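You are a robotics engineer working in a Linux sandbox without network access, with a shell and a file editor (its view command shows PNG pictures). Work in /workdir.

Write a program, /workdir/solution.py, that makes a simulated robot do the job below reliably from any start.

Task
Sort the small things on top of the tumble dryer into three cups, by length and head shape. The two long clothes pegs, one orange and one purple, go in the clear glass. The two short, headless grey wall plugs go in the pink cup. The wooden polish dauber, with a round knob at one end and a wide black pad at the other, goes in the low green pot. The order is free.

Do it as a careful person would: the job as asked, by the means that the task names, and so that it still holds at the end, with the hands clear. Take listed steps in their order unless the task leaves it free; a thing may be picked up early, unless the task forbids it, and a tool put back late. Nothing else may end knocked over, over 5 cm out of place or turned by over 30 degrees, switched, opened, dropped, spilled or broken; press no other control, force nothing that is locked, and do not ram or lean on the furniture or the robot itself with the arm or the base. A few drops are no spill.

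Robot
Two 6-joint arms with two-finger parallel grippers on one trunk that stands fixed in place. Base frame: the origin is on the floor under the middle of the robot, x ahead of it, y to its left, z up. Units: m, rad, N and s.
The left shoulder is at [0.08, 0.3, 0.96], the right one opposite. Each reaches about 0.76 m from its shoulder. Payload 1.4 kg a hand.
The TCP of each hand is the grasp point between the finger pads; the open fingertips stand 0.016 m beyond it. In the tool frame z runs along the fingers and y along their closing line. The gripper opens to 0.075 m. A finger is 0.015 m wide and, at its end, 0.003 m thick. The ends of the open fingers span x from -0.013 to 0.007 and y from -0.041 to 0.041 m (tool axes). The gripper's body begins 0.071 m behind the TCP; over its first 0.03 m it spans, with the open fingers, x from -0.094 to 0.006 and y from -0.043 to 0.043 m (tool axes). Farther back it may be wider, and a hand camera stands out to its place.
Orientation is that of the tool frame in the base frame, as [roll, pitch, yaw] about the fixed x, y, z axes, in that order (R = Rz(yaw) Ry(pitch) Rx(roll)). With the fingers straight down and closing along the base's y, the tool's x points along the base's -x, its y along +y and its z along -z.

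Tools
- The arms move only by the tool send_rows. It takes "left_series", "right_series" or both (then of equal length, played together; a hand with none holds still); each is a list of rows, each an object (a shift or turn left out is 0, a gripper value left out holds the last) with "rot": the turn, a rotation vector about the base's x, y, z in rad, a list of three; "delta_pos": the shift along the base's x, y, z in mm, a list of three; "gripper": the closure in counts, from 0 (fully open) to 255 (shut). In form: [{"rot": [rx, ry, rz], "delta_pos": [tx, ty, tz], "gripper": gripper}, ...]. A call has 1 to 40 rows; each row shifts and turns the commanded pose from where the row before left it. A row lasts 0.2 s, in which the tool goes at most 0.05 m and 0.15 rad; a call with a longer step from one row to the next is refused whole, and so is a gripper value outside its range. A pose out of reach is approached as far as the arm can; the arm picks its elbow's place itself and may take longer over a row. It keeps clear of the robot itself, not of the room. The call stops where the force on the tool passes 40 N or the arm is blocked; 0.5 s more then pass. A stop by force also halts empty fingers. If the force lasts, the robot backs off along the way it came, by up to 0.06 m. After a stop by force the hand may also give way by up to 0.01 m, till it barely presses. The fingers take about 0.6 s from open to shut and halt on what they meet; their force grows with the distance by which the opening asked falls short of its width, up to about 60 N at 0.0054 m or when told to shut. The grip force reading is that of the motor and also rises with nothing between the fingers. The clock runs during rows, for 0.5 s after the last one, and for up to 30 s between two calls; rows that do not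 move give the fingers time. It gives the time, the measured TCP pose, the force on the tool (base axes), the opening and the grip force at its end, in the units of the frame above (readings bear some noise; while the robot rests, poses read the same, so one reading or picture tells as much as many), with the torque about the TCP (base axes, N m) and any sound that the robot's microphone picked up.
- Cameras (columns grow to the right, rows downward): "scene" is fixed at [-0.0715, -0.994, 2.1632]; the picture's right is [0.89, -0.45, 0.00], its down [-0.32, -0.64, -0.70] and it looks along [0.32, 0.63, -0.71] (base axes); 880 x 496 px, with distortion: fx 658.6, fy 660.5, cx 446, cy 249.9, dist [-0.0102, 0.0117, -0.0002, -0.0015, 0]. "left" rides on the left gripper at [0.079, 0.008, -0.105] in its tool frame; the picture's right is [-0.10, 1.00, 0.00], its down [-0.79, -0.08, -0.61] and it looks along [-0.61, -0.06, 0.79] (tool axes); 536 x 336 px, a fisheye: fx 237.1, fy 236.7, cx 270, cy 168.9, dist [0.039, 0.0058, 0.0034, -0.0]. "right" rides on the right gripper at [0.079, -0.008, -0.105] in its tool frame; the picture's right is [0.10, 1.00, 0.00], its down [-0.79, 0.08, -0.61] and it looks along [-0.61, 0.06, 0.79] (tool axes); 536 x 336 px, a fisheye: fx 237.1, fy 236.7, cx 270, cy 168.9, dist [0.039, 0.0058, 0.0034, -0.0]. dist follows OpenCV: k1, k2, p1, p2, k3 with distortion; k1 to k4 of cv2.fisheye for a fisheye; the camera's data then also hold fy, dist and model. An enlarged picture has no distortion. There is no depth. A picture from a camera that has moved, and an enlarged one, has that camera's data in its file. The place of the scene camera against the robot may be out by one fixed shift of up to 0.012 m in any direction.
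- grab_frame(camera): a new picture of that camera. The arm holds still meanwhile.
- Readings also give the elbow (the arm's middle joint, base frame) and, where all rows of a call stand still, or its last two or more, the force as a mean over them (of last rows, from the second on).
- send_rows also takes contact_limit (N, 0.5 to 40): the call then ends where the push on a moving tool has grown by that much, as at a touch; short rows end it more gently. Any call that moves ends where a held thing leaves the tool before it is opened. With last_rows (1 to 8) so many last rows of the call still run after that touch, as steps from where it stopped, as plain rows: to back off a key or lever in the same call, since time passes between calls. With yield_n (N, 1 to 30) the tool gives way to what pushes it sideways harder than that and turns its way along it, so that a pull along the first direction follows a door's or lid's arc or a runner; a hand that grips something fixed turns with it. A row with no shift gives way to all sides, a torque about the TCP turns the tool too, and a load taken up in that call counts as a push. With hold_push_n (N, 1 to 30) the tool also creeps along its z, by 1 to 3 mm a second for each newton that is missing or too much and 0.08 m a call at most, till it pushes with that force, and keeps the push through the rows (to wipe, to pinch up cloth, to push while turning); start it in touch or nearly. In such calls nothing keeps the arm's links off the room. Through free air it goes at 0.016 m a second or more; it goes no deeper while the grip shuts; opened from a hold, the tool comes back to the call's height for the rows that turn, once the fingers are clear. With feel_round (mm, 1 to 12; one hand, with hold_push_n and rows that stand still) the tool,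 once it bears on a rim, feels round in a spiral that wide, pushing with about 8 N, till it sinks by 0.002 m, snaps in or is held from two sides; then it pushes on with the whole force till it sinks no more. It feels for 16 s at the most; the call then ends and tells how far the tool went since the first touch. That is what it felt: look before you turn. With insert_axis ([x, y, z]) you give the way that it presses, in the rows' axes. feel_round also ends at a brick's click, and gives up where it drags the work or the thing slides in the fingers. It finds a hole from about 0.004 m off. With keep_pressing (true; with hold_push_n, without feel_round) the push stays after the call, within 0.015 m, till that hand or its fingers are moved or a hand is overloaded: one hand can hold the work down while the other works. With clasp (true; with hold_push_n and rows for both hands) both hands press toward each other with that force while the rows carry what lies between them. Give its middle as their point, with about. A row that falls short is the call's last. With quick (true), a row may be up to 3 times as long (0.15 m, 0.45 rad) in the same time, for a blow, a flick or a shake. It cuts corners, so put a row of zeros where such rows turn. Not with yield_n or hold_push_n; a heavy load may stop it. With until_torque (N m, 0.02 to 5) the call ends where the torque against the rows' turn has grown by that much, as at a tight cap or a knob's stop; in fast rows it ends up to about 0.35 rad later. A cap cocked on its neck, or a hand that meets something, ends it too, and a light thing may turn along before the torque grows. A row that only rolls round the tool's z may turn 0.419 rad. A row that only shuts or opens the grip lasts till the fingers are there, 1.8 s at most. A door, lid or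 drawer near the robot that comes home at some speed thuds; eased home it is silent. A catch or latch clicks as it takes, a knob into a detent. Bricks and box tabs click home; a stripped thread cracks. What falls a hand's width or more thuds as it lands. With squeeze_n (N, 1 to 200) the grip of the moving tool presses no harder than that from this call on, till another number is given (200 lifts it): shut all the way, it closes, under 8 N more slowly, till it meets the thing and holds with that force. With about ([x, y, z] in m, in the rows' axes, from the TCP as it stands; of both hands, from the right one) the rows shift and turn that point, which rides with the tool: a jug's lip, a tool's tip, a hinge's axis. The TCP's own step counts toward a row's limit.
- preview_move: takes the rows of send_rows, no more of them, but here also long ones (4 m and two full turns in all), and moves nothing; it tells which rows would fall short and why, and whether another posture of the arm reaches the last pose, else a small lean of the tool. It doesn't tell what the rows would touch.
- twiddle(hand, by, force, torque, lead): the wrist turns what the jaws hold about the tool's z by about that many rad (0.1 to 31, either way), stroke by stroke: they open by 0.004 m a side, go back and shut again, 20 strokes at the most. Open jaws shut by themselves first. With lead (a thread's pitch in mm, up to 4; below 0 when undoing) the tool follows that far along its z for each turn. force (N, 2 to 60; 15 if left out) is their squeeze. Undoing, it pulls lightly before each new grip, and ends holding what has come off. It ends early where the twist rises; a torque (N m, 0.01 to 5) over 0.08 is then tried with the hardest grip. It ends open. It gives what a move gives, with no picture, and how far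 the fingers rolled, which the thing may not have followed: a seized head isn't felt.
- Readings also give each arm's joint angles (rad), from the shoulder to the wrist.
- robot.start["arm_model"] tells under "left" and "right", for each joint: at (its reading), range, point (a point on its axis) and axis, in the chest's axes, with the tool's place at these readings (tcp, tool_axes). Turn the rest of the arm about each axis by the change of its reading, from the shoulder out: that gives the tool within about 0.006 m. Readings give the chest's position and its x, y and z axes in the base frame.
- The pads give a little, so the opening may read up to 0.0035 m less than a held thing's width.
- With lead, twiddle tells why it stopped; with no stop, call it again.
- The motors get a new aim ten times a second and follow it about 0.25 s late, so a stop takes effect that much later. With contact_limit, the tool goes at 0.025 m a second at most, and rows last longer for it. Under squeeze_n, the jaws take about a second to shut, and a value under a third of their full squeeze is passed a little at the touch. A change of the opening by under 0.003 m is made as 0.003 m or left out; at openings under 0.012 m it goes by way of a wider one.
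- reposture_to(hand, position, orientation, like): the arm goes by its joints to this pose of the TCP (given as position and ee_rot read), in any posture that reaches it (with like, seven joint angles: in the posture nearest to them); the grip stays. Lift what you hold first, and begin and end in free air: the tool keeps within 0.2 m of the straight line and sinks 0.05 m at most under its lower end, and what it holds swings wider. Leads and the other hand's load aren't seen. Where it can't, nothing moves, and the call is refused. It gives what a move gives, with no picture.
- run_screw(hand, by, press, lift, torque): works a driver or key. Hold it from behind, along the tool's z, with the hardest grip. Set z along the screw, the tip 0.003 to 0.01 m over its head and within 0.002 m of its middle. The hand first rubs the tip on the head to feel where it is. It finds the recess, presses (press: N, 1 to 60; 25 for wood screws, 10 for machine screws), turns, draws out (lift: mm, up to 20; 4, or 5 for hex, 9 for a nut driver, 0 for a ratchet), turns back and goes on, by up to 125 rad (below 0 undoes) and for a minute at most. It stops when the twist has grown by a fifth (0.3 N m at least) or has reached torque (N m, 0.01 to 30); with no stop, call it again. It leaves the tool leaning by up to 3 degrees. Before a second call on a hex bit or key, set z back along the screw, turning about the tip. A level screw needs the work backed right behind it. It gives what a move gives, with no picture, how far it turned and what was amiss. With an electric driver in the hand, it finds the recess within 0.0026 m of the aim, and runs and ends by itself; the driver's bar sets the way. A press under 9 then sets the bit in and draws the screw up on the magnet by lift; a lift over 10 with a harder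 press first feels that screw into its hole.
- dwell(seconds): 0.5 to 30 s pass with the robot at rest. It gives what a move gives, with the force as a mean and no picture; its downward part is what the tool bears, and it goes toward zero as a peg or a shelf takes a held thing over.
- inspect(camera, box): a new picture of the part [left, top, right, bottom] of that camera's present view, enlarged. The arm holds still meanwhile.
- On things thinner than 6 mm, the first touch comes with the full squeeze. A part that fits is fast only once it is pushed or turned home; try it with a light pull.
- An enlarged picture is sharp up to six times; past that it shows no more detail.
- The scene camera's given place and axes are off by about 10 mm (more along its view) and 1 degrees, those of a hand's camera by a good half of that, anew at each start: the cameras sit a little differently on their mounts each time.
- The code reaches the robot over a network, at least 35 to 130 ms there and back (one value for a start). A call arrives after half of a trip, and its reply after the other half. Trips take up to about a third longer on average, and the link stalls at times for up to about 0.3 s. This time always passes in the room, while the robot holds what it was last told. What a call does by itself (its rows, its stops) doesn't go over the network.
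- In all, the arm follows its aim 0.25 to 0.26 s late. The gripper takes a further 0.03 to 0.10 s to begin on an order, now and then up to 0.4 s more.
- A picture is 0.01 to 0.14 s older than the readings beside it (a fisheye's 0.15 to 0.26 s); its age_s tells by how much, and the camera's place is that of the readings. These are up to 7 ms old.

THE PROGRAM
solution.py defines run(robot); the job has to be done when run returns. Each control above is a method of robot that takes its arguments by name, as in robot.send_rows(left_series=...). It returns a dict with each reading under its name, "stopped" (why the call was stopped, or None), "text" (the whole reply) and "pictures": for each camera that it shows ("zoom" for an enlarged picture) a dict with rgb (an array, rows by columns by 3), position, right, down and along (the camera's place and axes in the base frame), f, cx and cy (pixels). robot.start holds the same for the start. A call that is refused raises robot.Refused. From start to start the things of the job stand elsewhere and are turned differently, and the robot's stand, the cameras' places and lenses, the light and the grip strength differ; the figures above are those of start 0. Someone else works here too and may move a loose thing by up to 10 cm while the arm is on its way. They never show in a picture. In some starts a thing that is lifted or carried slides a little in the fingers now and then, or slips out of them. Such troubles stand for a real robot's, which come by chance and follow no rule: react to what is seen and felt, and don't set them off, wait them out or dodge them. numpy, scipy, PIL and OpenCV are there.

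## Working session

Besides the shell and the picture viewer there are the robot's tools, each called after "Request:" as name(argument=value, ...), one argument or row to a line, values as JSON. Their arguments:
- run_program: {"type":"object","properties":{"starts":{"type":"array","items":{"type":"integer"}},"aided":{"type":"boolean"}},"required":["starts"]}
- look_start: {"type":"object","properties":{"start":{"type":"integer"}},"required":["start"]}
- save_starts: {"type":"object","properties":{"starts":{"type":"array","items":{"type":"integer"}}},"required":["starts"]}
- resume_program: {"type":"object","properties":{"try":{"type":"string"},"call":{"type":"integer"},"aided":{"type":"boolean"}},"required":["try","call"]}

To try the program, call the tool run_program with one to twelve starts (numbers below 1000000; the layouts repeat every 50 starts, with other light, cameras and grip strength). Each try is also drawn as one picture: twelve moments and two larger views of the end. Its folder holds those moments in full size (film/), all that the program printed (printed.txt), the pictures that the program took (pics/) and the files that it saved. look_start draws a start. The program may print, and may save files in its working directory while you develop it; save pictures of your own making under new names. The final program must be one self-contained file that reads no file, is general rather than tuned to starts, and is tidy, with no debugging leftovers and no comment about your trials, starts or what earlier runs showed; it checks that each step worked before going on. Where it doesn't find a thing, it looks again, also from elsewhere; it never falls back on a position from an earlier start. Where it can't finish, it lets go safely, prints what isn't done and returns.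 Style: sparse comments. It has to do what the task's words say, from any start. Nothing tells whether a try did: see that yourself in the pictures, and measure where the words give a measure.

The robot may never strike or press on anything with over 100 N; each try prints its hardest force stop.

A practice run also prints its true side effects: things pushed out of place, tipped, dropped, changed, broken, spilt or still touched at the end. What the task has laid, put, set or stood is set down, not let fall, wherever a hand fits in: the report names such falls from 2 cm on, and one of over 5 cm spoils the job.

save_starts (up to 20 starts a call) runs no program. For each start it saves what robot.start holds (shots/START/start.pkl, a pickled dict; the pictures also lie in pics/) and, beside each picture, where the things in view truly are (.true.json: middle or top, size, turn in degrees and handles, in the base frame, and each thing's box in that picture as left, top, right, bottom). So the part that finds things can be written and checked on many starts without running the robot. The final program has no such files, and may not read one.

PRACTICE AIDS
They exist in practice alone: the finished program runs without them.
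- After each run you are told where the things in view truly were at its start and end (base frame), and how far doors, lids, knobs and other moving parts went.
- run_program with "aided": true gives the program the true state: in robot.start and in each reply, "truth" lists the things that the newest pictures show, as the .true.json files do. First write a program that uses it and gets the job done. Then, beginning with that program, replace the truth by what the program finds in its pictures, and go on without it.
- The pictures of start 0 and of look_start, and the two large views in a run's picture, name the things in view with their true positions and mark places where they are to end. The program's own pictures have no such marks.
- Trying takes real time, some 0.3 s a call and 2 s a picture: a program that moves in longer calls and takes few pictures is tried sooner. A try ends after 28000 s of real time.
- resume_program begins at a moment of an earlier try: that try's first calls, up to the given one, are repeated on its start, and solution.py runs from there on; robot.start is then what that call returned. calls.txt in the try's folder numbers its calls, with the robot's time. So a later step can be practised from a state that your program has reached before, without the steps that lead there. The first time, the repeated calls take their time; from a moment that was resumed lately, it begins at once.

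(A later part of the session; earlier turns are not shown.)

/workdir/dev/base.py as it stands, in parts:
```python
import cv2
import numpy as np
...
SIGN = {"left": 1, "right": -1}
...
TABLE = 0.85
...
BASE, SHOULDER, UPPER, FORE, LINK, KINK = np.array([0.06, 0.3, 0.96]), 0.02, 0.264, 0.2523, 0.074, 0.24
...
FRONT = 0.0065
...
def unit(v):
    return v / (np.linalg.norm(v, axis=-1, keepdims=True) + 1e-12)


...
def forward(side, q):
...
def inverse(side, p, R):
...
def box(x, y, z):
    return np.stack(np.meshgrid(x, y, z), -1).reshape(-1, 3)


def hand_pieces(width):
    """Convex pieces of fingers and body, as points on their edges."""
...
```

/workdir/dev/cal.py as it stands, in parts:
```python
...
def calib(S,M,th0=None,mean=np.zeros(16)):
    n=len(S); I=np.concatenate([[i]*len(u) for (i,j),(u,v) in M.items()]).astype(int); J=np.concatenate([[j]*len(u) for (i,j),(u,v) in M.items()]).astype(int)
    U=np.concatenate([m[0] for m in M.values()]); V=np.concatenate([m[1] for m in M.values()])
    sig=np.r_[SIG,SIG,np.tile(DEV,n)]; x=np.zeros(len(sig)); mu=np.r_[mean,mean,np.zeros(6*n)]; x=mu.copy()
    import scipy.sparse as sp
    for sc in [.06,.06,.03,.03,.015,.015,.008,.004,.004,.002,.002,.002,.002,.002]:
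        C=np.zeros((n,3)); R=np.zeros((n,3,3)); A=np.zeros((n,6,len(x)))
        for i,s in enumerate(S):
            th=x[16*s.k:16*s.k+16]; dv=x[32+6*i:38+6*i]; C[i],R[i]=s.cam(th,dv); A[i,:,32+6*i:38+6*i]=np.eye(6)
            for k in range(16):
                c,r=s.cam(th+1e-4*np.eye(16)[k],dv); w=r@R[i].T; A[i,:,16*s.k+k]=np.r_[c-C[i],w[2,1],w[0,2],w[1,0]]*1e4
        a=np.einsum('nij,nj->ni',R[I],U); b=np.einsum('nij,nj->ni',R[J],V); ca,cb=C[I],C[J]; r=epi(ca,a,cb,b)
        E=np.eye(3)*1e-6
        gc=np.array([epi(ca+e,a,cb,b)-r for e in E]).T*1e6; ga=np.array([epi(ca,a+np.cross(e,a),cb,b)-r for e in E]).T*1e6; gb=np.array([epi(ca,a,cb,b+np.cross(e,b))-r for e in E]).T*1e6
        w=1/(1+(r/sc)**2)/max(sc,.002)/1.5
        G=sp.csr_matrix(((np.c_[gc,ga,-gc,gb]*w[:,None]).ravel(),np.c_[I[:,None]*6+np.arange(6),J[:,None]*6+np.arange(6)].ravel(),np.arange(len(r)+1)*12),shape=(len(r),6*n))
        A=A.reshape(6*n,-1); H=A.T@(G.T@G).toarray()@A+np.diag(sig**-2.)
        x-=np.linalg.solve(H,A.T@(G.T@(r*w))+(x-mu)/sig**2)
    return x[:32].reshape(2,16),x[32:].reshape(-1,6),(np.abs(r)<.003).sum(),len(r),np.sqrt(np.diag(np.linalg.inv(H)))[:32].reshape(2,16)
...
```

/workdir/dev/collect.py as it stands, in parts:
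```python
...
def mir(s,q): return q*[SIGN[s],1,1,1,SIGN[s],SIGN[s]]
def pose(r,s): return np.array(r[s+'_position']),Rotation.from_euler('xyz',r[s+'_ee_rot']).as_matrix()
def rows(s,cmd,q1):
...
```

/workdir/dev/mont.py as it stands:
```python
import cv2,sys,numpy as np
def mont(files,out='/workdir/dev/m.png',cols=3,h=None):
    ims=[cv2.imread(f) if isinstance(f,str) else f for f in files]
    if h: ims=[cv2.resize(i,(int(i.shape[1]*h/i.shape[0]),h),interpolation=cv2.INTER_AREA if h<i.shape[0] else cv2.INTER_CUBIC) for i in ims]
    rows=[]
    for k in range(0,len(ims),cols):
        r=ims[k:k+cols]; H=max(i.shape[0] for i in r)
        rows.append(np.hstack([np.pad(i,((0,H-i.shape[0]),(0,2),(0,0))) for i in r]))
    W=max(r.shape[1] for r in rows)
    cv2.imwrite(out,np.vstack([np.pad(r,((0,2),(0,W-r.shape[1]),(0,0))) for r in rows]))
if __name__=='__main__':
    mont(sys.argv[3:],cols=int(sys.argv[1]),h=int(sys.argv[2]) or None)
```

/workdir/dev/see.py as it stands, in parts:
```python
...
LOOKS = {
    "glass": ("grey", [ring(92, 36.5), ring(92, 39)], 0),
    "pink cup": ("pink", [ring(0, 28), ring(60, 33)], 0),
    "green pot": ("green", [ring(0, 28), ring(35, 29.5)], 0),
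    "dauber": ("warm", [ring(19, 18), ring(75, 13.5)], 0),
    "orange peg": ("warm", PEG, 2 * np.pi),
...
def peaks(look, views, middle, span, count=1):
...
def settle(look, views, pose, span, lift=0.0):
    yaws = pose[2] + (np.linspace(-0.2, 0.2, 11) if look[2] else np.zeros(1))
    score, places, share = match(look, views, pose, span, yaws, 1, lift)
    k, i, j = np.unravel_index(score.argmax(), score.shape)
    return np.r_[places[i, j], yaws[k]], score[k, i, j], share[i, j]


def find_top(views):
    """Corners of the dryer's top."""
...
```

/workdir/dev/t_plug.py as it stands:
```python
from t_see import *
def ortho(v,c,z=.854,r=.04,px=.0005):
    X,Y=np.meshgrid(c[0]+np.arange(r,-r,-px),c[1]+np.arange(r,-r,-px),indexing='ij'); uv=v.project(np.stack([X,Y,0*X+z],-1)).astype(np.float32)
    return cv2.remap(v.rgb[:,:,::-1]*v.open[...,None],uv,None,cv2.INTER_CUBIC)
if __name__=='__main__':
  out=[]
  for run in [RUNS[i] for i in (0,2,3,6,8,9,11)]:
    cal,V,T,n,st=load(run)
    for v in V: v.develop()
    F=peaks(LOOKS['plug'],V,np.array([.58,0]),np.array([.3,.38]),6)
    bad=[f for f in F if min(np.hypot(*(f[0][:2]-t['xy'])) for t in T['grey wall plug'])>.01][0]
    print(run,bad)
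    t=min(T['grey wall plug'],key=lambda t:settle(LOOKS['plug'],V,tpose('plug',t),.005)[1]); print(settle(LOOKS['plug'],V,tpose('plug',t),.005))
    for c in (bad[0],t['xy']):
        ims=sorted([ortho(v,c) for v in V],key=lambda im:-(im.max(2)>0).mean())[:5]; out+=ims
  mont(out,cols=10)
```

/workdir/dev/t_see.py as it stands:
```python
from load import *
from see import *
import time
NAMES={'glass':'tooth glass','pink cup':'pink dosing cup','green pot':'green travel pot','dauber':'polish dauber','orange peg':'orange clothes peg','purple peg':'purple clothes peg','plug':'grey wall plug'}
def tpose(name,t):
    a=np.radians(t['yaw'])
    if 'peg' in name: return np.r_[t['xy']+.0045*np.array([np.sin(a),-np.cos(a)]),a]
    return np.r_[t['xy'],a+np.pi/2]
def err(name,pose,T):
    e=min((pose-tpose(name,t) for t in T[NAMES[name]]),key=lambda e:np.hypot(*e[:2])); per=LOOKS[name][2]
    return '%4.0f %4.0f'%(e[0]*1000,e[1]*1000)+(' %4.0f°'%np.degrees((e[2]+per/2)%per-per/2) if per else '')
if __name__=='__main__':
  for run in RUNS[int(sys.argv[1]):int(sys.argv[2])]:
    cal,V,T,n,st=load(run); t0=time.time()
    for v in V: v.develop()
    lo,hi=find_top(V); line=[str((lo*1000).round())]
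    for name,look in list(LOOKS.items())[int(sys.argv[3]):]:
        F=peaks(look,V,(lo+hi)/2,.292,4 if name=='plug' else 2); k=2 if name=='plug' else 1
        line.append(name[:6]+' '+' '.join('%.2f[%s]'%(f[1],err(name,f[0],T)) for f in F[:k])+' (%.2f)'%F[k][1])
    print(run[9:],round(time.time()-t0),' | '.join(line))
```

View /workdir/dev/m.png

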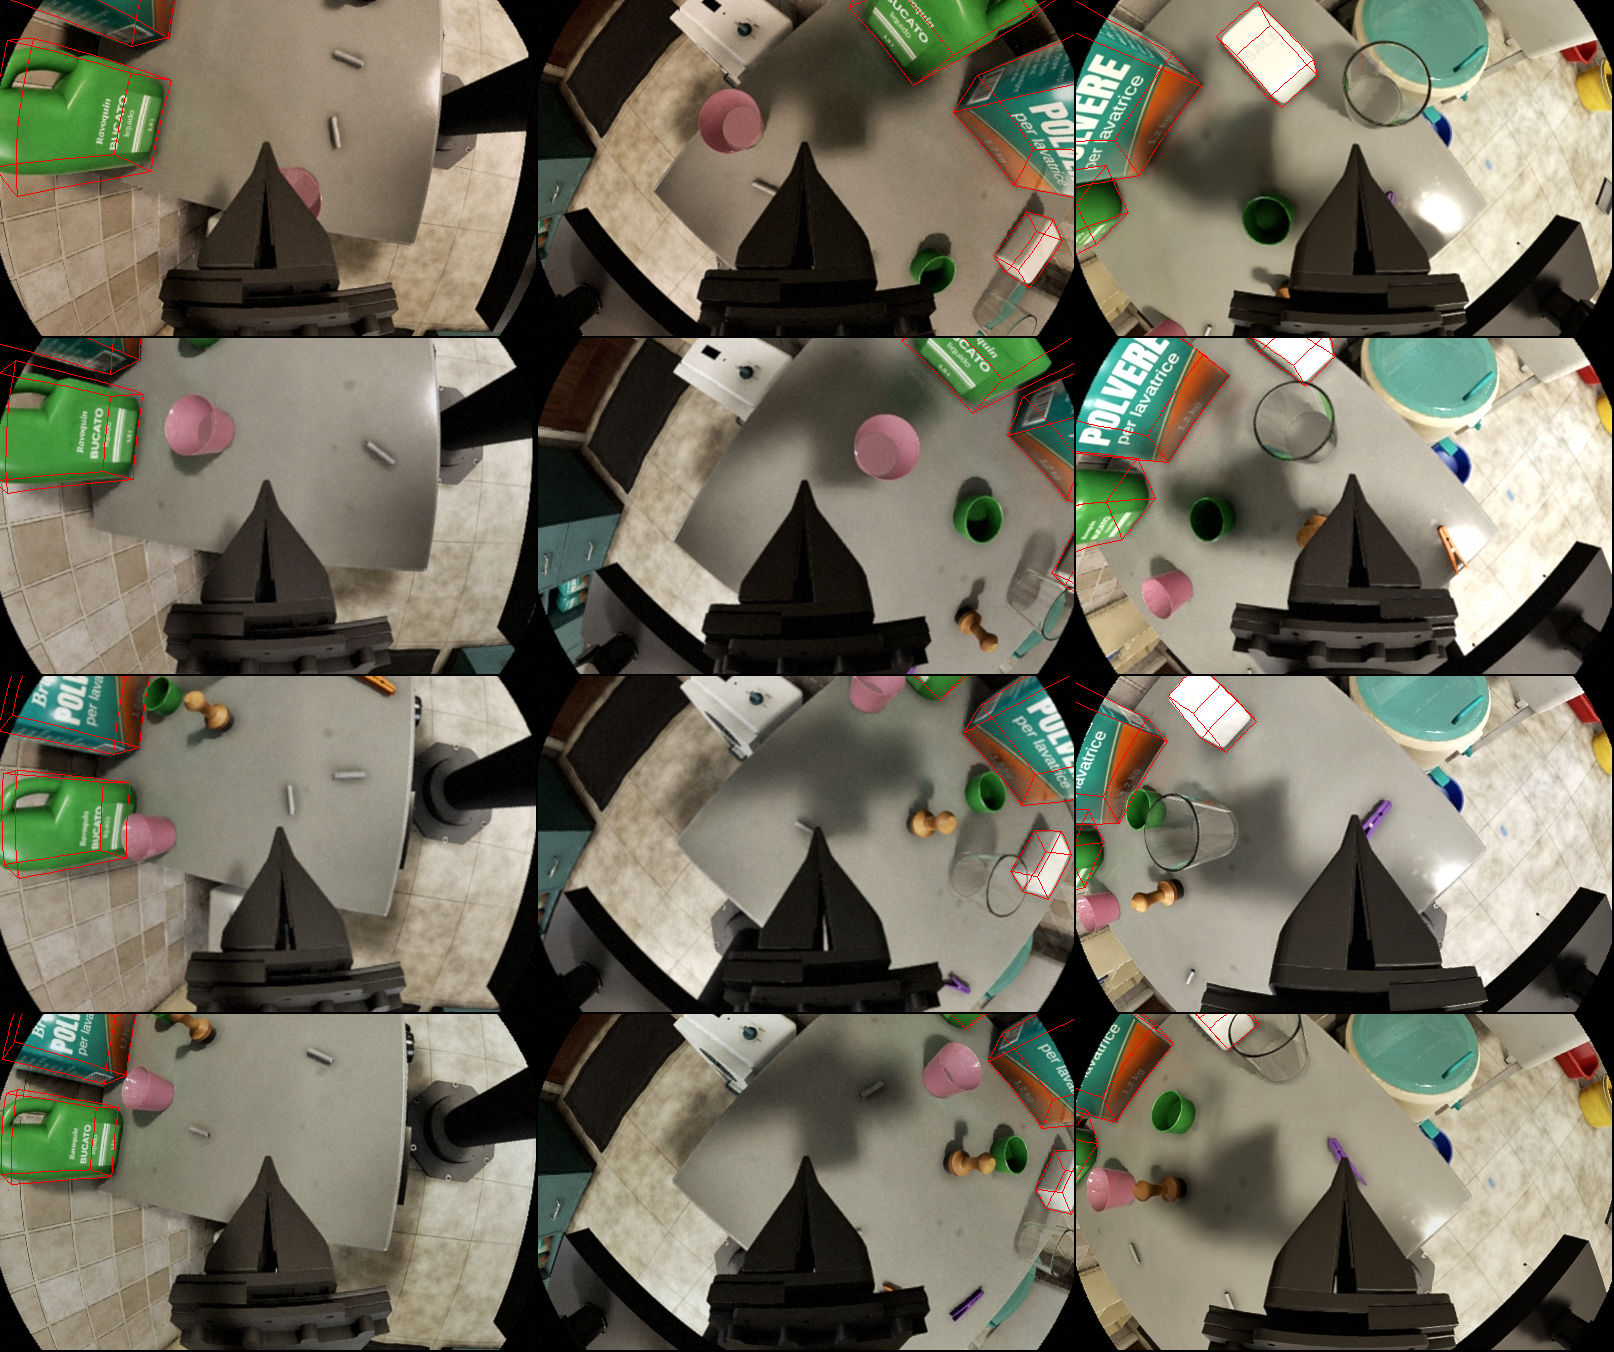

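```bash
cd /workdir/dev; cp vis.py vis_old.py; cp see.py see_old.py; cat > vis.py <<'E'
from base import *
from scipy import sparse

# Per arm: six joint offsets, six sags, the camera's shift and turn on its mount, the shift of the whole arm.
ARM_SPREAD = np.r_[np.radians([0.6, 0.5, 0.6, 2.5, 2.5, 2.0, 0.01, 0.5, 0.5, 1.5, 1.5, 0.01]),
                   [0.005] * 3, np.radians([0.4] * 3), 0.003, 0.004, 0.006]
VIEW_SPREAD = np.r_[[0.0005] * 3, np.radians([0.1] * 3)]
HOME = np.array([0.0, 0.465, 1.627, 1.047, 0.0, 0.0])
TIP = np.array([FRONT, 0.0, 0.015])
# Middle hue and least saturation.
HUES = {"purple": (268, 0.28), "pink": (335, 0.16), "warm": (28, 0.28), "green": (118, 0.26), "teal": (176, 0.35)}


def spin(v):
    return Rotation.from_rotvec(v).as_matrix()


def joint_error(q, params):
    """True joint angles less the read ones."""
    yaw, a, b, c, s, roll = np.moveaxis(q, -1, 0)
    tilt = np.pi - a - b - c
    hand = 0.2 * np.sin(tilt)
    fore = hand + FORE * np.sin(a + b - KINK)
    across = 0.05 * np.tanh(8 * s * np.cos(tilt)) + 0.1 * s * np.cos(tilt)
    load = np.stack([0 * yaw, fore + UPPER * np.sin(a), fore, hand, across, 0 * yaw], -1)
    return params[..., :6] + params[..., 6:12] * load


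def arm_shift(side, params):
    """Joint errors turn the hand, but in the middle of the work space they hardly shift it."""
    return params[..., 18:] + forward(side, HOME)[0] - forward(side, HOME + joint_error(HOME, params))[0]


def true_pose(side, q, params):
    p, R = forward(side, q + joint_error(q, params))
    return p + arm_shift(side, params), R


def pose_of(reply, side):
    return np.array(reply[side + "_position"]), Rotation.from_euler("xyz", reply[side + "_ee_rot"]).as_matrix()


class View:
    """A hand camera's picture, with the place of the camera as calibrated."""

    def __init__(self, picture, side, reply, params):
        self.side, self.rgb, self.lens = side, np.ascontiguousarray(picture["rgb"]), picture["dist"]
        self.focal, self.middle = np.array([picture["f"], picture["fy"]]), np.array([picture["cx"], picture["cy"]])
        p, R = pose_of(reply, side)
        self.q = inverse(side, p, R)
        u, _, v = np.linalg.svd(np.array([picture["right"], picture["down"], picture["along"]]).T)
        self.mount = R.T @ (picture["position"] - p), R.T @ u @ v
        self.own = np.zeros(6)
        self.place(params)
        self.width = reply[side + "_width"]
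        self.develop(params)

    def in_tool(self, params):
        return self.mount[0] + params[..., 12:15], spin(params[..., 15:18]) @ self.mount[1]

    def camera(self, params):
        (p, R), (at, axes) = true_pose(self.side, self.q, params), self.in_tool(params)
        return p + np.einsum("...ij,...j->...i", R, at) + self.own[:3], spin(self.own[3:]) @ R @ axes

    def place(self, params):
        self.at, self.axes = self.camera(params)

    def bend(self, t):
        return 1 + t * t * np.polyval(self.lens[::-1], t * t)

    def pixels(self, d):
        r = np.hypot(d[..., :1], d[..., 1:2]) + 1e-12
        t = np.minimum(np.arctan2(r, d[..., 2:]), 1.5)
        return d[..., :2] / r * t * self.bend(t) * self.focal + self.middle

    def project(self, points):
        return self.pixels((points - self.at) @ self.axes)

    def project_tool(self, points, params):
        at, axes = self.in_tool(params)
        return self.pixels(np.einsum("...i,...ij->...j", points - at, axes))

    def rays(self, uv):
        xy = (uv - self.middle) / self.focal
        t = r = np.hypot(xy[:, :1], xy[:, 1:]) + 1e-12
        for _ in range(10):
            t = r / self.bend(t)
        return np.c_[xy / r * np.sin(t), np.cos(t)]

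    def hull(self, uv):
        return cv2.fillConvexPoly(np.zeros(self.rgb.shape[:2], np.uint8), cv2.convexHull(uv.round().astype(np.int32)), 1)

    def develop(self, params):
        """Mask the hand and the lens's dark corners; make masks of hue, against the top's grey, and log brightness."""
        v, u = np.indices(self.rgb.shape[:2])
        free = (np.hypot(u - self.middle[0], v - self.middle[1]) < 0.49 * u.shape[1]).astype(np.uint8)
        for piece in hand_pieces(self.width):
            free &= 1 - self.hull(self.project_tool(piece, params))
        self.free = cv2.erode(free, cv2.getStructuringElement(cv2.MORPH_ELLIPSE, (9, 9)))
        uv = self.project(box(np.arange(0.42, 0.8, 0.01), np.arange(-0.24, 0.25, 0.01), [TABLE]))
        u, v = uv[((uv >= 0) & (uv < free.shape[::-1])).all(1)].astype(int).T
        grey = self.rgb[v, u][self.free[v, u] > 0] + 1.0
        grey = grey[grey.min(1) > 0.6 * grey.max(1)]
        cast = np.median(grey / grey.mean(1, keepdims=True), 0) if len(grey) > 20 else np.array([1.06, 1.01, 0.93])
        hue, saturation, value = cv2.split(cv2.cvtColor((self.rgb / cast).astype(np.float32), cv2.COLOR_RGB2HSV))
        saturation *= value / (value + 12)
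        self.cues = {name: np.clip((28 - np.abs((hue - middle + 180) % 360 - 180)) / 8, 0, 1)
                     * np.clip((saturation - least) / 0.16 + 0.5, 0, 1) for name, (middle, least) in HUES.items()}
        self.coloured = cv2.dilate((sum(self.cues.values()) > 0.5).astype(np.uint8), np.ones((5, 5)))
        self.cues["label"] = self.cues["teal"] + self.cues["warm"]
        self.cues["grey"] = np.log(self.rgb.mean(2, dtype=np.float32) + 10)


def miss_of(at_a, a, at_b, b, kind, level):
    """The angle by which two lines of sight miss each other: anywhere (kind 0), or along x or y (1, 2) at a level."""
    na, nb = np.cross(at_b - at_a, a), np.cross(at_b - at_a, b)
    skew = np.sum(na * b, 1) / np.sqrt(np.sum(na * na + nb * nb, 1) + 1e-12)
    fa, fb = (np.minimum(d[:, 2:], -0.05) for d in (a, b))
    ra, rb = (level - at_a[:, 2:]) / fa, (level - at_b[:, 2:]) / fb
    gap = (at_a + ra * a - at_b - rb * b) / np.hypot(ra / fa, rb / fb)
    return np.choose(kind, [skew, gap[:, 0], gap[:, 1]])


class Calibration:
    """Finds the arms' joint errors and camera mounts from what their pictures have in common."""

    def __init__(self):
        self.params = {side: np.zeros(len(ARM_SPREAD)) for side in SIGN}
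        self.views, self.pairs, self.tips = [], [], {}
        self.sift = cv2.SIFT_create(contrastThreshold=0.012, enable_precise_upscale=True)

    def add(self, view):
        mask = cv2.erode(view.free, np.ones((13, 13)))
        keys, marks = self.sift.detectAndCompute(cv2.cvtColor(view.rgb, cv2.COLOR_RGB2GRAY), mask)
        view.keys = view.rays(np.array([k.pt for k in keys]).reshape(-1, 2))
        view.marks = np.sqrt(marks / marks.sum(1, keepdims=True)) if len(keys) > 20 else None
        for other in self.views:
            if view.marks is not None and other.marks is not None and np.linalg.norm(view.at - other.at) > 0.02:
                like = view.marks @ other.marks.T
                best, top = like.argmax(1), np.partition(like, -2, axis=1)[:, -2:]
                good = np.nonzero((1 - top[:, 1] < 0.6 * (1 - top[:, 0])) & (like.argmax(0)[best] == np.arange(len(best))))[0]
                good = good[::len(good) // 100 + 1]
                self.link(len(self.views), self.views.index(other), 0, 0, view.keys[good], other.keys[best[good]])
        self.views.append(view)

    def link(self, i, j, kind, level, a, b):
        self.pairs.append(np.c_[np.tile([i, j, kind, level], (len(a), 1)), a, b])

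    def add_sightings(self, seen):
        """One point of known height, as each of several views places it."""
        rays = [(self.views.index(v), unit((p - v.at) @ v.axes)[None], p[2]) for v, p in seen]
        for (i, a, level), (j, b, _) in itertools.combinations(rays, 2):
            for kind in (1, 2):
                self.link(i, j, kind, level, a, b)

    def add_tip(self, views):
        """The shut fingers are what stays dark in all pictures of one hand."""
        grey = np.sort([v.rgb.mean(2) for v in views], 0)[-2]
        left, top = views[0].project_tool(TIP, self.params[views[0].side]).astype(int) - 30
        patch = grey[top:top + 60, left:left + 60]
        parts = cv2.connectedComponents((patch < (np.median(patch[:10]) + patch[-1].min()) / 2).astype(np.uint8))[1]
        v, u = np.nonzero(parts == parts[-1, patch[-1].argmin()])
        if 0 < v.min() < 50:
            self.tips[views[0].side] = views[0], np.array([left + u[v < v.min() + 4].mean(), top + v.min()])

    def solve(self, gates):
        pairs, n, m = np.vstack(self.pairs), len(self.views), len(ARM_SPREAD)
        (i, j, kind), level = pairs[:, :3].astype(int).T, pairs[:, 3:4]
        first = {side: m * k for k, side in enumerate(SIGN)}
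        spread = np.r_[ARM_SPREAD, ARM_SPREAD, np.tile(VIEW_SPREAD, n)]
        x = np.concatenate([self.params[side] for side in SIGN] + [v.own for v in self.views])
        for gate in gates:
            chain = np.zeros((n, 6, len(x)))
            for k, v in enumerate(self.views):
                at, axes = v.camera(self.params[v.side] + 1e-5 * np.eye(m))
                w = axes @ v.axes.T
                chain[k, :, first[v.side]:first[v.side] + m] = np.c_[at - v.at, w[:, 2, 1], w[:, 0, 2], w[:, 1, 0]].T * 1e5
                chain[k, :, 2 * m + 6 * k:2 * m + 6 * k + 6] = np.eye(6)
            chain = chain.reshape(6 * n, -1)
            at, axes = np.array([v.at for v in self.views]), np.array([v.axes for v in self.views])
            sight = [at[i], np.einsum("nij,nj->ni", axes[i], pairs[:, 4:7]), at[j], np.einsum("nij,nj->ni", axes[j], pairs[:, 7:])]
            miss = miss_of(*sight, kind, level)
            slope = [miss_of(*sight[:k], s + (np.cross(e, s) if k % 2 else e), *sight[k + 1:], kind, level) - miss
                     for k, s in enumerate(sight) for e in 1e-6 * np.eye(3)]
            scale = np.where(kind, max(gate, 0.006), gate)
            weight = 1 / (1 + (miss / scale) ** 2) / (1.5 * scale)
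            columns = np.c_[6 * i[:, None] + np.arange(6), 6 * j[:, None] + np.arange(6)]
            J = sparse.csr_matrix(((1e6 * weight * slope).T.ravel(), columns.ravel(), 12 * np.arange(len(miss) + 1)), (len(miss), 6 * n))
            normal = chain.T @ (J.T @ J) @ chain + np.diag(spread ** -2.0)
            pull = chain.T @ (J.T @ (miss * weight)) + x / spread ** 2
            for side, (v, uv) in self.tips.items():
                here, own = v.project_tool(TIP, self.params[side]), np.s_[first[side]:first[side] + m]
                J = (v.project_tool(TIP, self.params[side] + 1e-5 * np.eye(m)) - here) * 1e5
                normal[own, own] += J @ J.T
                pull[own] += J @ (here - uv)
            x = x - np.linalg.solve(normal, pull)
            self.params = dict(zip(SIGN, x[:2 * m].reshape(2, m)))
            for v, own in zip(self.views, x[2 * m:].reshape(n, 6)):
                v.own = own
                v.place(self.params[v.side])
        return int(np.sum(np.abs(miss) < 0.003))
E
sed -i 's/^import cv2$/import itertools\n\nimport cv2/' base.py
sed -i 's/v\.open/v.free/' see.py t_plug.py
cat > t5.py <<'E'
import sys,pickle,time; sys.path.insert(0,'/workdir/dev')
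from see import *
from mont import mont
np.set_printoptions(precision=1,suppress=True,linewidth=200)
RUNS=['006_start%d'%s for s in (0,2,3,4,5,7,10,12,14,15,17,30)]
GATES=[.06,.06,.03,.03,.015,.015,.008,.004,.004]+[.002]*5
NAMES={'glass':'tooth glass','pink cup':'pink dosing cup','green pot':'green travel pot','dauber':'polish dauber','orange peg':'orange clothes peg','purple peg':'purple clothes peg','plug':'grey wall plug'}
def truth(ths):
    T={}
    for th in ths:
        for t in th or []:
            p=t.get('centre',t.get('top')); n={'dose cup':'pink dosing cup','travel pot':'green travel pot'}.get(t['name'],t['name'])
            if not any(np.hypot(p[0]-o['xy'][0],p[1]-o['xy'][1])<.012 for o in T.get(n,[])): t['xy']=np.array(p[:2]); T.setdefault(n,[]).append(t)
    return T
def tpose(name,t):
    a=np.radians(t['yaw'])
    if 'peg' in name: return np.r_[t['xy']+.0045*np.array([np.sin(a),-np.cos(a)]),a+np.pi]
    return np.r_[t['xy'],a+np.pi/2]
def err(name,pose,T): return min((pose-tpose(name,t) for t in T[NAMES[name]]),key=lambda e:np.hypot(*e[:2]))[:2]*1000
def load(run,rounds=2,log=None):
    st,log_,sc=pickle.load(open(f'/workdir/runs/{run}/log.pkl','rb')); T=truth([st['truth']]+[l[3] for l in log_])
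    cal=Calibration(); V=[View(l[2],l[0],l[1],cal.params[l[0]]) for l in log_]
    for v in V+[View(st['pictures'][s],s,st,cal.params[s]) for s in SIGN]: cal.add(v)
    for s in SIGN: cal.add_tip([v for v in V if v.side==s])
    cal.solve(GATES)
    for v in cal.views: v.develop(cal.params[v.side])
    lo,hi=find_top(V); F=[(n,f[0]) for n,l in LOOKS.items() for f in peaks(l,V,(lo+hi)/2,.292,4)[:2 if n=='plug' else 1]]
    for r in range(rounds+1):
        F=[(n,settle(LOOKS[n],V,p,.006)[0]) for n,p in F]; E=np.array([err(n,p,T) for n,p in F]); D=[]; S=[]
        for n,p in F:
            z=TABLE+np.mean([l[0] for l in LOOKS[n][1]]); seen=[(v,settle(LOOKS[n],[v],p,.009)) for v in cal.views]
            seen=[(v,np.r_[f[0][:2],z]) for v,f in seen if f[1]>.3 and f[2]>.7]; S.append(seen); D+=[np.linalg.norm(q[:2]-p[:2])*1000 for v,q in seen]
        if log: print(run[4:],r,'err mean',E.mean(0),'sd',E.std(0),'n',[len(s) for s in S],'view dev med/90/max',np.percentile(D,[50,90,100]),'z',[round(cal.params[s][20]*1000,1) for s in SIGN],'tip',[v.project_tool(TIP,cal.params[s])-uv for s,(v,uv) in cal.tips.items()])
        if r<rounds:
            if r==0: n0=len(cal.pairs)
            del cal.pairs[n0:]
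            for s in S: cal.add_sightings(s)
            cal.solve([.004,.002,.002,.002])
    return cal,V,T,F,(lo,hi)
if __name__=='__main__':
    for run in RUNS: t0=time.time(); load(run,1,True)
    print(time.time()-t0)
E
python3 t5.py
```

```text
start0 0 err mean [0.2 0.4] sd [0.8 1.5] n [4, 4, 3, 4, 6, 3, 6, 3] view dev med/90/max [3.2 7.2 8.2] z [np.float64(-0.6), np.float64(0.6)] tip [array([-0.3, -0.2]), array([-0.4,  0.1])]
start0 1 err mean [0.9 0.9] sd [0.6 1.3] n [4, 4, 3, 4, 6, 4, 5, 3] view dev med/90/max [2.  4.2 6.1] z [np.float64(2.5), np.float64(3.1)] tip [array([-0.5, -0.3]), array([-0.4,  0.1])]
start2 0 err mean [0.4 1. ] sd [1.  0.7] n [3, 4, 4, 4, 5, 3, 6, 4] view dev med/90/max [1.  4.9 6.1] z [np.float64(0.1), np.float64(-0.1)] tip [array([-0.3,  0.2]), array([-0.9,  0.3])]
start2 1 err mean [0.7 0.7] sd [1.5 0.6] n [3, 4, 4, 4, 5, 3, 6, 4] view dev med/90/max [1.  3.9 6.1] z [np.float64(1.5), np.float64(1.3)] tip [array([-0.3,  0.2]), array([-0.9,  0.3])]
start3 0 err mean [-1.7  0.1] sd [1.5 2.2] n [4, 3, 5, 5, 4, 3, 6, 3] view dev med/90/max [ 3.2  9.1 10.8] z [np.float64(-0.4), np.float64(0.4)] tip [array([-0.2,  0.3]), array([-0.1, -0.1])]
start3 1 err mean [-0.3 -0.1] sd [1.3 0.8] n [4, 4, 5, 5, 3, 3, 6, 3] view dev med/90/max [1.4 4.2 6.1] z [np.float64(3.3), np.float64(4.3)] tip [array([-0.4,  0.3]), array([-0.3, -0.1])]
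start4 0 err mean [-0.8  0.3] sd [1.8 0.9] n [3, 4, 2, 3, 2, 3, 4, 4] view dev med/90/max [2.2 5.9 9.2] z [np.float64(-0.3), np.float64(0.3)] tip [array([-0.2, -0.1]), array([-0.1,  0.1])]
start4 1 err mean [0.2 0.5] sd [1.  0.5] n [3, 4, 2, 3, 1, 3, 4, 4] view dev med/90/max [1.2 4.8 7.3] z [np.float64(0.8), np.float64(2.0)] tip [array([-0.2, -0.1]), array([-0.2,  0.1])]
start5 0 err mean [-0.   1.4] sd [2.2 1.5] n [3, 3, 4, 4, 3, 4, 4, 5] view dev med/90/max [2.5 6.9 9.2] z [np.float64(-1.9), np.float64(1.9)] tip [array([0.1, 0.2]), array([-0.2,  0.4])]
start5 1 err mean [0.3 1.7] sd [2.2 0.9] n [3, 3, 4, 4, 3, 4, 4, 5] view dev med/90/max [1.7 6.4 9.1] z [np.float64(-1.0), np.float64(2.2)] tip [array([0.3, 0.2]), array([-0.2,  0.5])]
start7 0 err mean [-1.2  0.3] sd [1.3 3. ] n [3, 4, 4, 3, 5, 4, 4, 4] view dev med/90/max [ 2.2  8.5 11.4] z [np.float64(3.1), np.float64(-3.1)] tip [array([-0. , -0.5]), array([-0.5,  0.2])]
start7 1 err mean [-0.7  0.3] sd [1.5 2.7] n [3, 4, 4, 3, 5, 4, 4, 4] view dev med/90/max [ 2.8  5.  11.4] z [np.float64(5.2), np.float64(-1.4)] tip [array([ 0. , -0.5]), array([-0.5,  0.1])]
start10 0 err mean [-0.5 -0.6] sd [1.3 1.8] n [3, 2, 3, 5, 5, 4, 4, 5] view dev med/90/max [ 3.2  5.8 11.4] z [np.float64(-0.5), np.float64(0.5)] tip [array([-0. , -0.5]), array([-0.1, -0.2])]
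start10 1 err mean [-0.2 -1. ] sd [1.  1.4] n [3, 2, 3, 5, 5, 4, 4, 5] view dev med/90/max [ 2.8  6.4 10.8] z [np.float64(0.4), np.float64(3.1)] tip [array([-0.1, -0.6]), array([-0.2, -0.2])]
start12 0 err mean [-1.  -0.2] sd [1.  0.9] n [3, 5, 5, 6, 4, 4, 4, 5] view dev med/90/max [ 2.2  7.6 10.6] z [np.float64(-1.0), np.float64(1.0)] tip [array([-0., -0.]), array([0., 0.])]
start12 1 err mean [-0.7 -0.4] sd [0.8 0.7] n [3, 5, 5, 6, 4, 4, 4, 5] view dev med/90/max [1.4 4.1 6. ] z [np.float64(1.8), np.float64(3.5)] tip [array([-0.1,  0.1]), array([-0.1, -0.1])]
start14 0 err mean [-0.8  0.1] sd [1.4 1. ] n [1, 3, 4, 5, 4, 2, 2, 1] view dev med/90/max [ 1.7  6.5 12. ] z [np.float64(1.7), np.float64(-1.7)] tip [array([-0.3,  0.5]), array([-0.2, -0.2])]
start14 1 err mean [-0.6  0.1] sd [1.1 0.7] n [1, 3, 4, 5, 4, 3, 2, 1] view dev med/90/max [ 1.4  4.4 10.6] z [np.float64(4.0), np.float64(0.4)] tip [array([-0.5,  0.4]), array([-0.4, -0.2])]
start15 0 err mean [-0.   0.7] sd [1.2 1.7] n [3, 2, 4, 4, 6, 3, 3, 4] view dev med/90/max [2.2 6.2 8.6] z [np.float64(0.0), np.float64(-0.0)] tip [array([-0.2, -0.4]), array([-0.1, -0. ])]
start15 1 err mean [0.6 0.4] sd [1.2 1.6] n [3, 2, 4, 4, 6, 3, 3, 3] view dev med/90/max [2.1 4.3 5.1] z [np.float64(1.7), np.float64(1.8)] tip [array([-0.2, -0.4]), array([ 0.1, -0.1])]
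start17 0 err mean [-0.6 -0.7] sd [1.3 1.7] n [4, 3, 5, 4, 2, 5, 5, 3] view dev med/90/max [ 3.2  9.1 11.4] z [np.float64(0.4), np.float64(-0.4)] tip [array([-0.3,  0.1]), array([-0.8,  0. ])]
start17 1 err mean [ 0.6 -0.3] sd [0.7 1.3] n [5, 3, 5, 4, 2, 5, 5, 3] view dev med/90/max [1.2 3.1 4.2] z [np.float64(4.9), np.float64(4.3)] tip [array([-0.3,  0.1]), array([-0.9, -0.1])]
start30 0 err mean [-0.5 -2.3] sd [1.3 1.4] n [1, 2, 4, 4, 4, 5, 5, 4] view dev med/90/max [ 2.2  7.7 12. ] z [np.float64(-0.7), np.float64(0.7)] tip [array([ 0. , -0.1]), array([-0.2, -0.6])]
start30 1 err mean [ 0.2 -2.1] sd [1.1 1.2] n [1, 2, 4, 4, 4, 5, 5, 4] view dev med/90/max [ 2.2  4.6 10. ] z [np.float64(1.9), np.float64(3.4)] tip [array([-0.1, -0.1]), array([-0.3, -0.5])]
5.616338491439819
```

```bash
cd /workdir/dev; cat > t6.py <<'E'
from t5 import *
D={}
for run in RUNS:
    cal,V,T,F,top=load(run,2); pickle.dump((V,T,F,top,cal.views[10:]),open(f'/tmp/{run}.pkl','wb'))
    for n,p in F:
        for k,v in enumerate(cal.views):
            f=settle(LOOKS[n],[v],p,.012)
            if f[2]>.7:
                d=p[:2]-v.at[:2]; z=TABLE+np.mean([l[0] for l in LOOKS[n][1]]); e=(f[0]-p)[:2]*1000; u=unit(d)
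                D.setdefault(n,[]).append((np.degrees(np.arctan2(np.linalg.norm(d),v.at[2]-z)),e@u,np.cross(u,e),f[1],k,int(run[9:])))
for n,d in D.items():
    d=np.array(d); print(n)
    for a,b in ((0,25),(25,40),(40,55),(55,90)):
        m=d[(d[:,0]>=a)&(d[:,0]<b)]
        if len(m): print('   ',a,b,len(m),'radial %.1f±%.1f lateral ±%.1f'%(np.median(m[:,1]),m[:,1].std(),m[:,2].std()),'score',(np.percentile(m[:,3],[0,10,50])*100).round())
E
python3 t6.py 2>&1 | grep -v -i -e deprec -e append
```

```text
glass
    0 25 4 radial 0.5±0.8 lateral ±0.5 score [67. 68. 72.]
    25 40 9 radial -0.5±0.7 lateral ±1.2 score [60. 62. 66.]
    40 55 10 radial -0.1±2.1 lateral ±1.0 score [44. 51. 60.]
    55 90 15 radial -1.0±2.2 lateral ±1.5 score [27. 29. 47.]
pink cup
    0 25 6 radial -0.0±0.8 lateral ±1.1 score [34. 34. 38.]
    25 40 10 radial 0.0±0.8 lateral ±0.7 score [39. 43. 47.]
    40 55 20 radial 0.0±2.2 lateral ±0.8 score [34. 38. 43.]
    55 90 4 radial -1.3±2.1 lateral ±0.7 score [33. 34. 37.]
green pot
    0 25 2 radial -0.7±0.6 lateral ±0.7 score [41. 41. 43.]
    25 40 10 radial -0.2±0.7 lateral ±0.6 score [31. 41. 44.]
    40 55 24 radial -0.8±3.2 lateral ±1.0 score [33. 36. 42.]
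    55 90 14 radial -1.7±1.5 lateral ±1.5 score [21. 26. 40.]
dauber
    0 25 9 radial 0.0±0.9 lateral ±0.7 score [55. 56. 58.]
    25 40 11 radial 0.0±0.6 lateral ±0.4 score [45. 49. 60.]
    40 55 23 radial -2.2±3.5 lateral ±1.5 score [36. 40. 43.]
    55 90 9 radial -8.4±2.9 lateral ±1.1 score [29. 31. 35.]
orange peg
    0 25 13 radial 0.0±1.9 lateral ±0.8 score [50. 53. 61.]
    25 40 16 radial 0.0±3.0 lateral ±1.8 score [43. 44. 56.]
    40 55 11 radial 1.5±1.2 lateral ±1.0 score [34. 36. 40.]
    55 90 10 radial 3.4±2.1 lateral ±1.4 score [31. 32. 36.]
purple peg
    0 25 17 radial 0.0±0.9 lateral ±0.6 score [41. 51. 65.]
    25 40 9 radial -1.2±1.6 lateral ±0.8 score [40. 40. 50.]
    40 55 19 radial 0.0±2.6 lateral ±1.4 score [28. 30. 40.]
    55 90 2 radial 0.5±1.3 lateral ±1.6 score [37. 37. 39.]
plug
    0 25 34 radial 0.0±1.8 lateral ±1.5 score [20. 37. 48.]
    25 40 32 radial 1.0±2.2 lateral ±1.9 score [19. 34. 48.]
    40 55 34 radial 1.4±3.8 lateral ±1.3 score [23. 29. 39.]
    55 90 14 radial -2.6±4.9 lateral ±2.6 score [16. 19. 27.]
```

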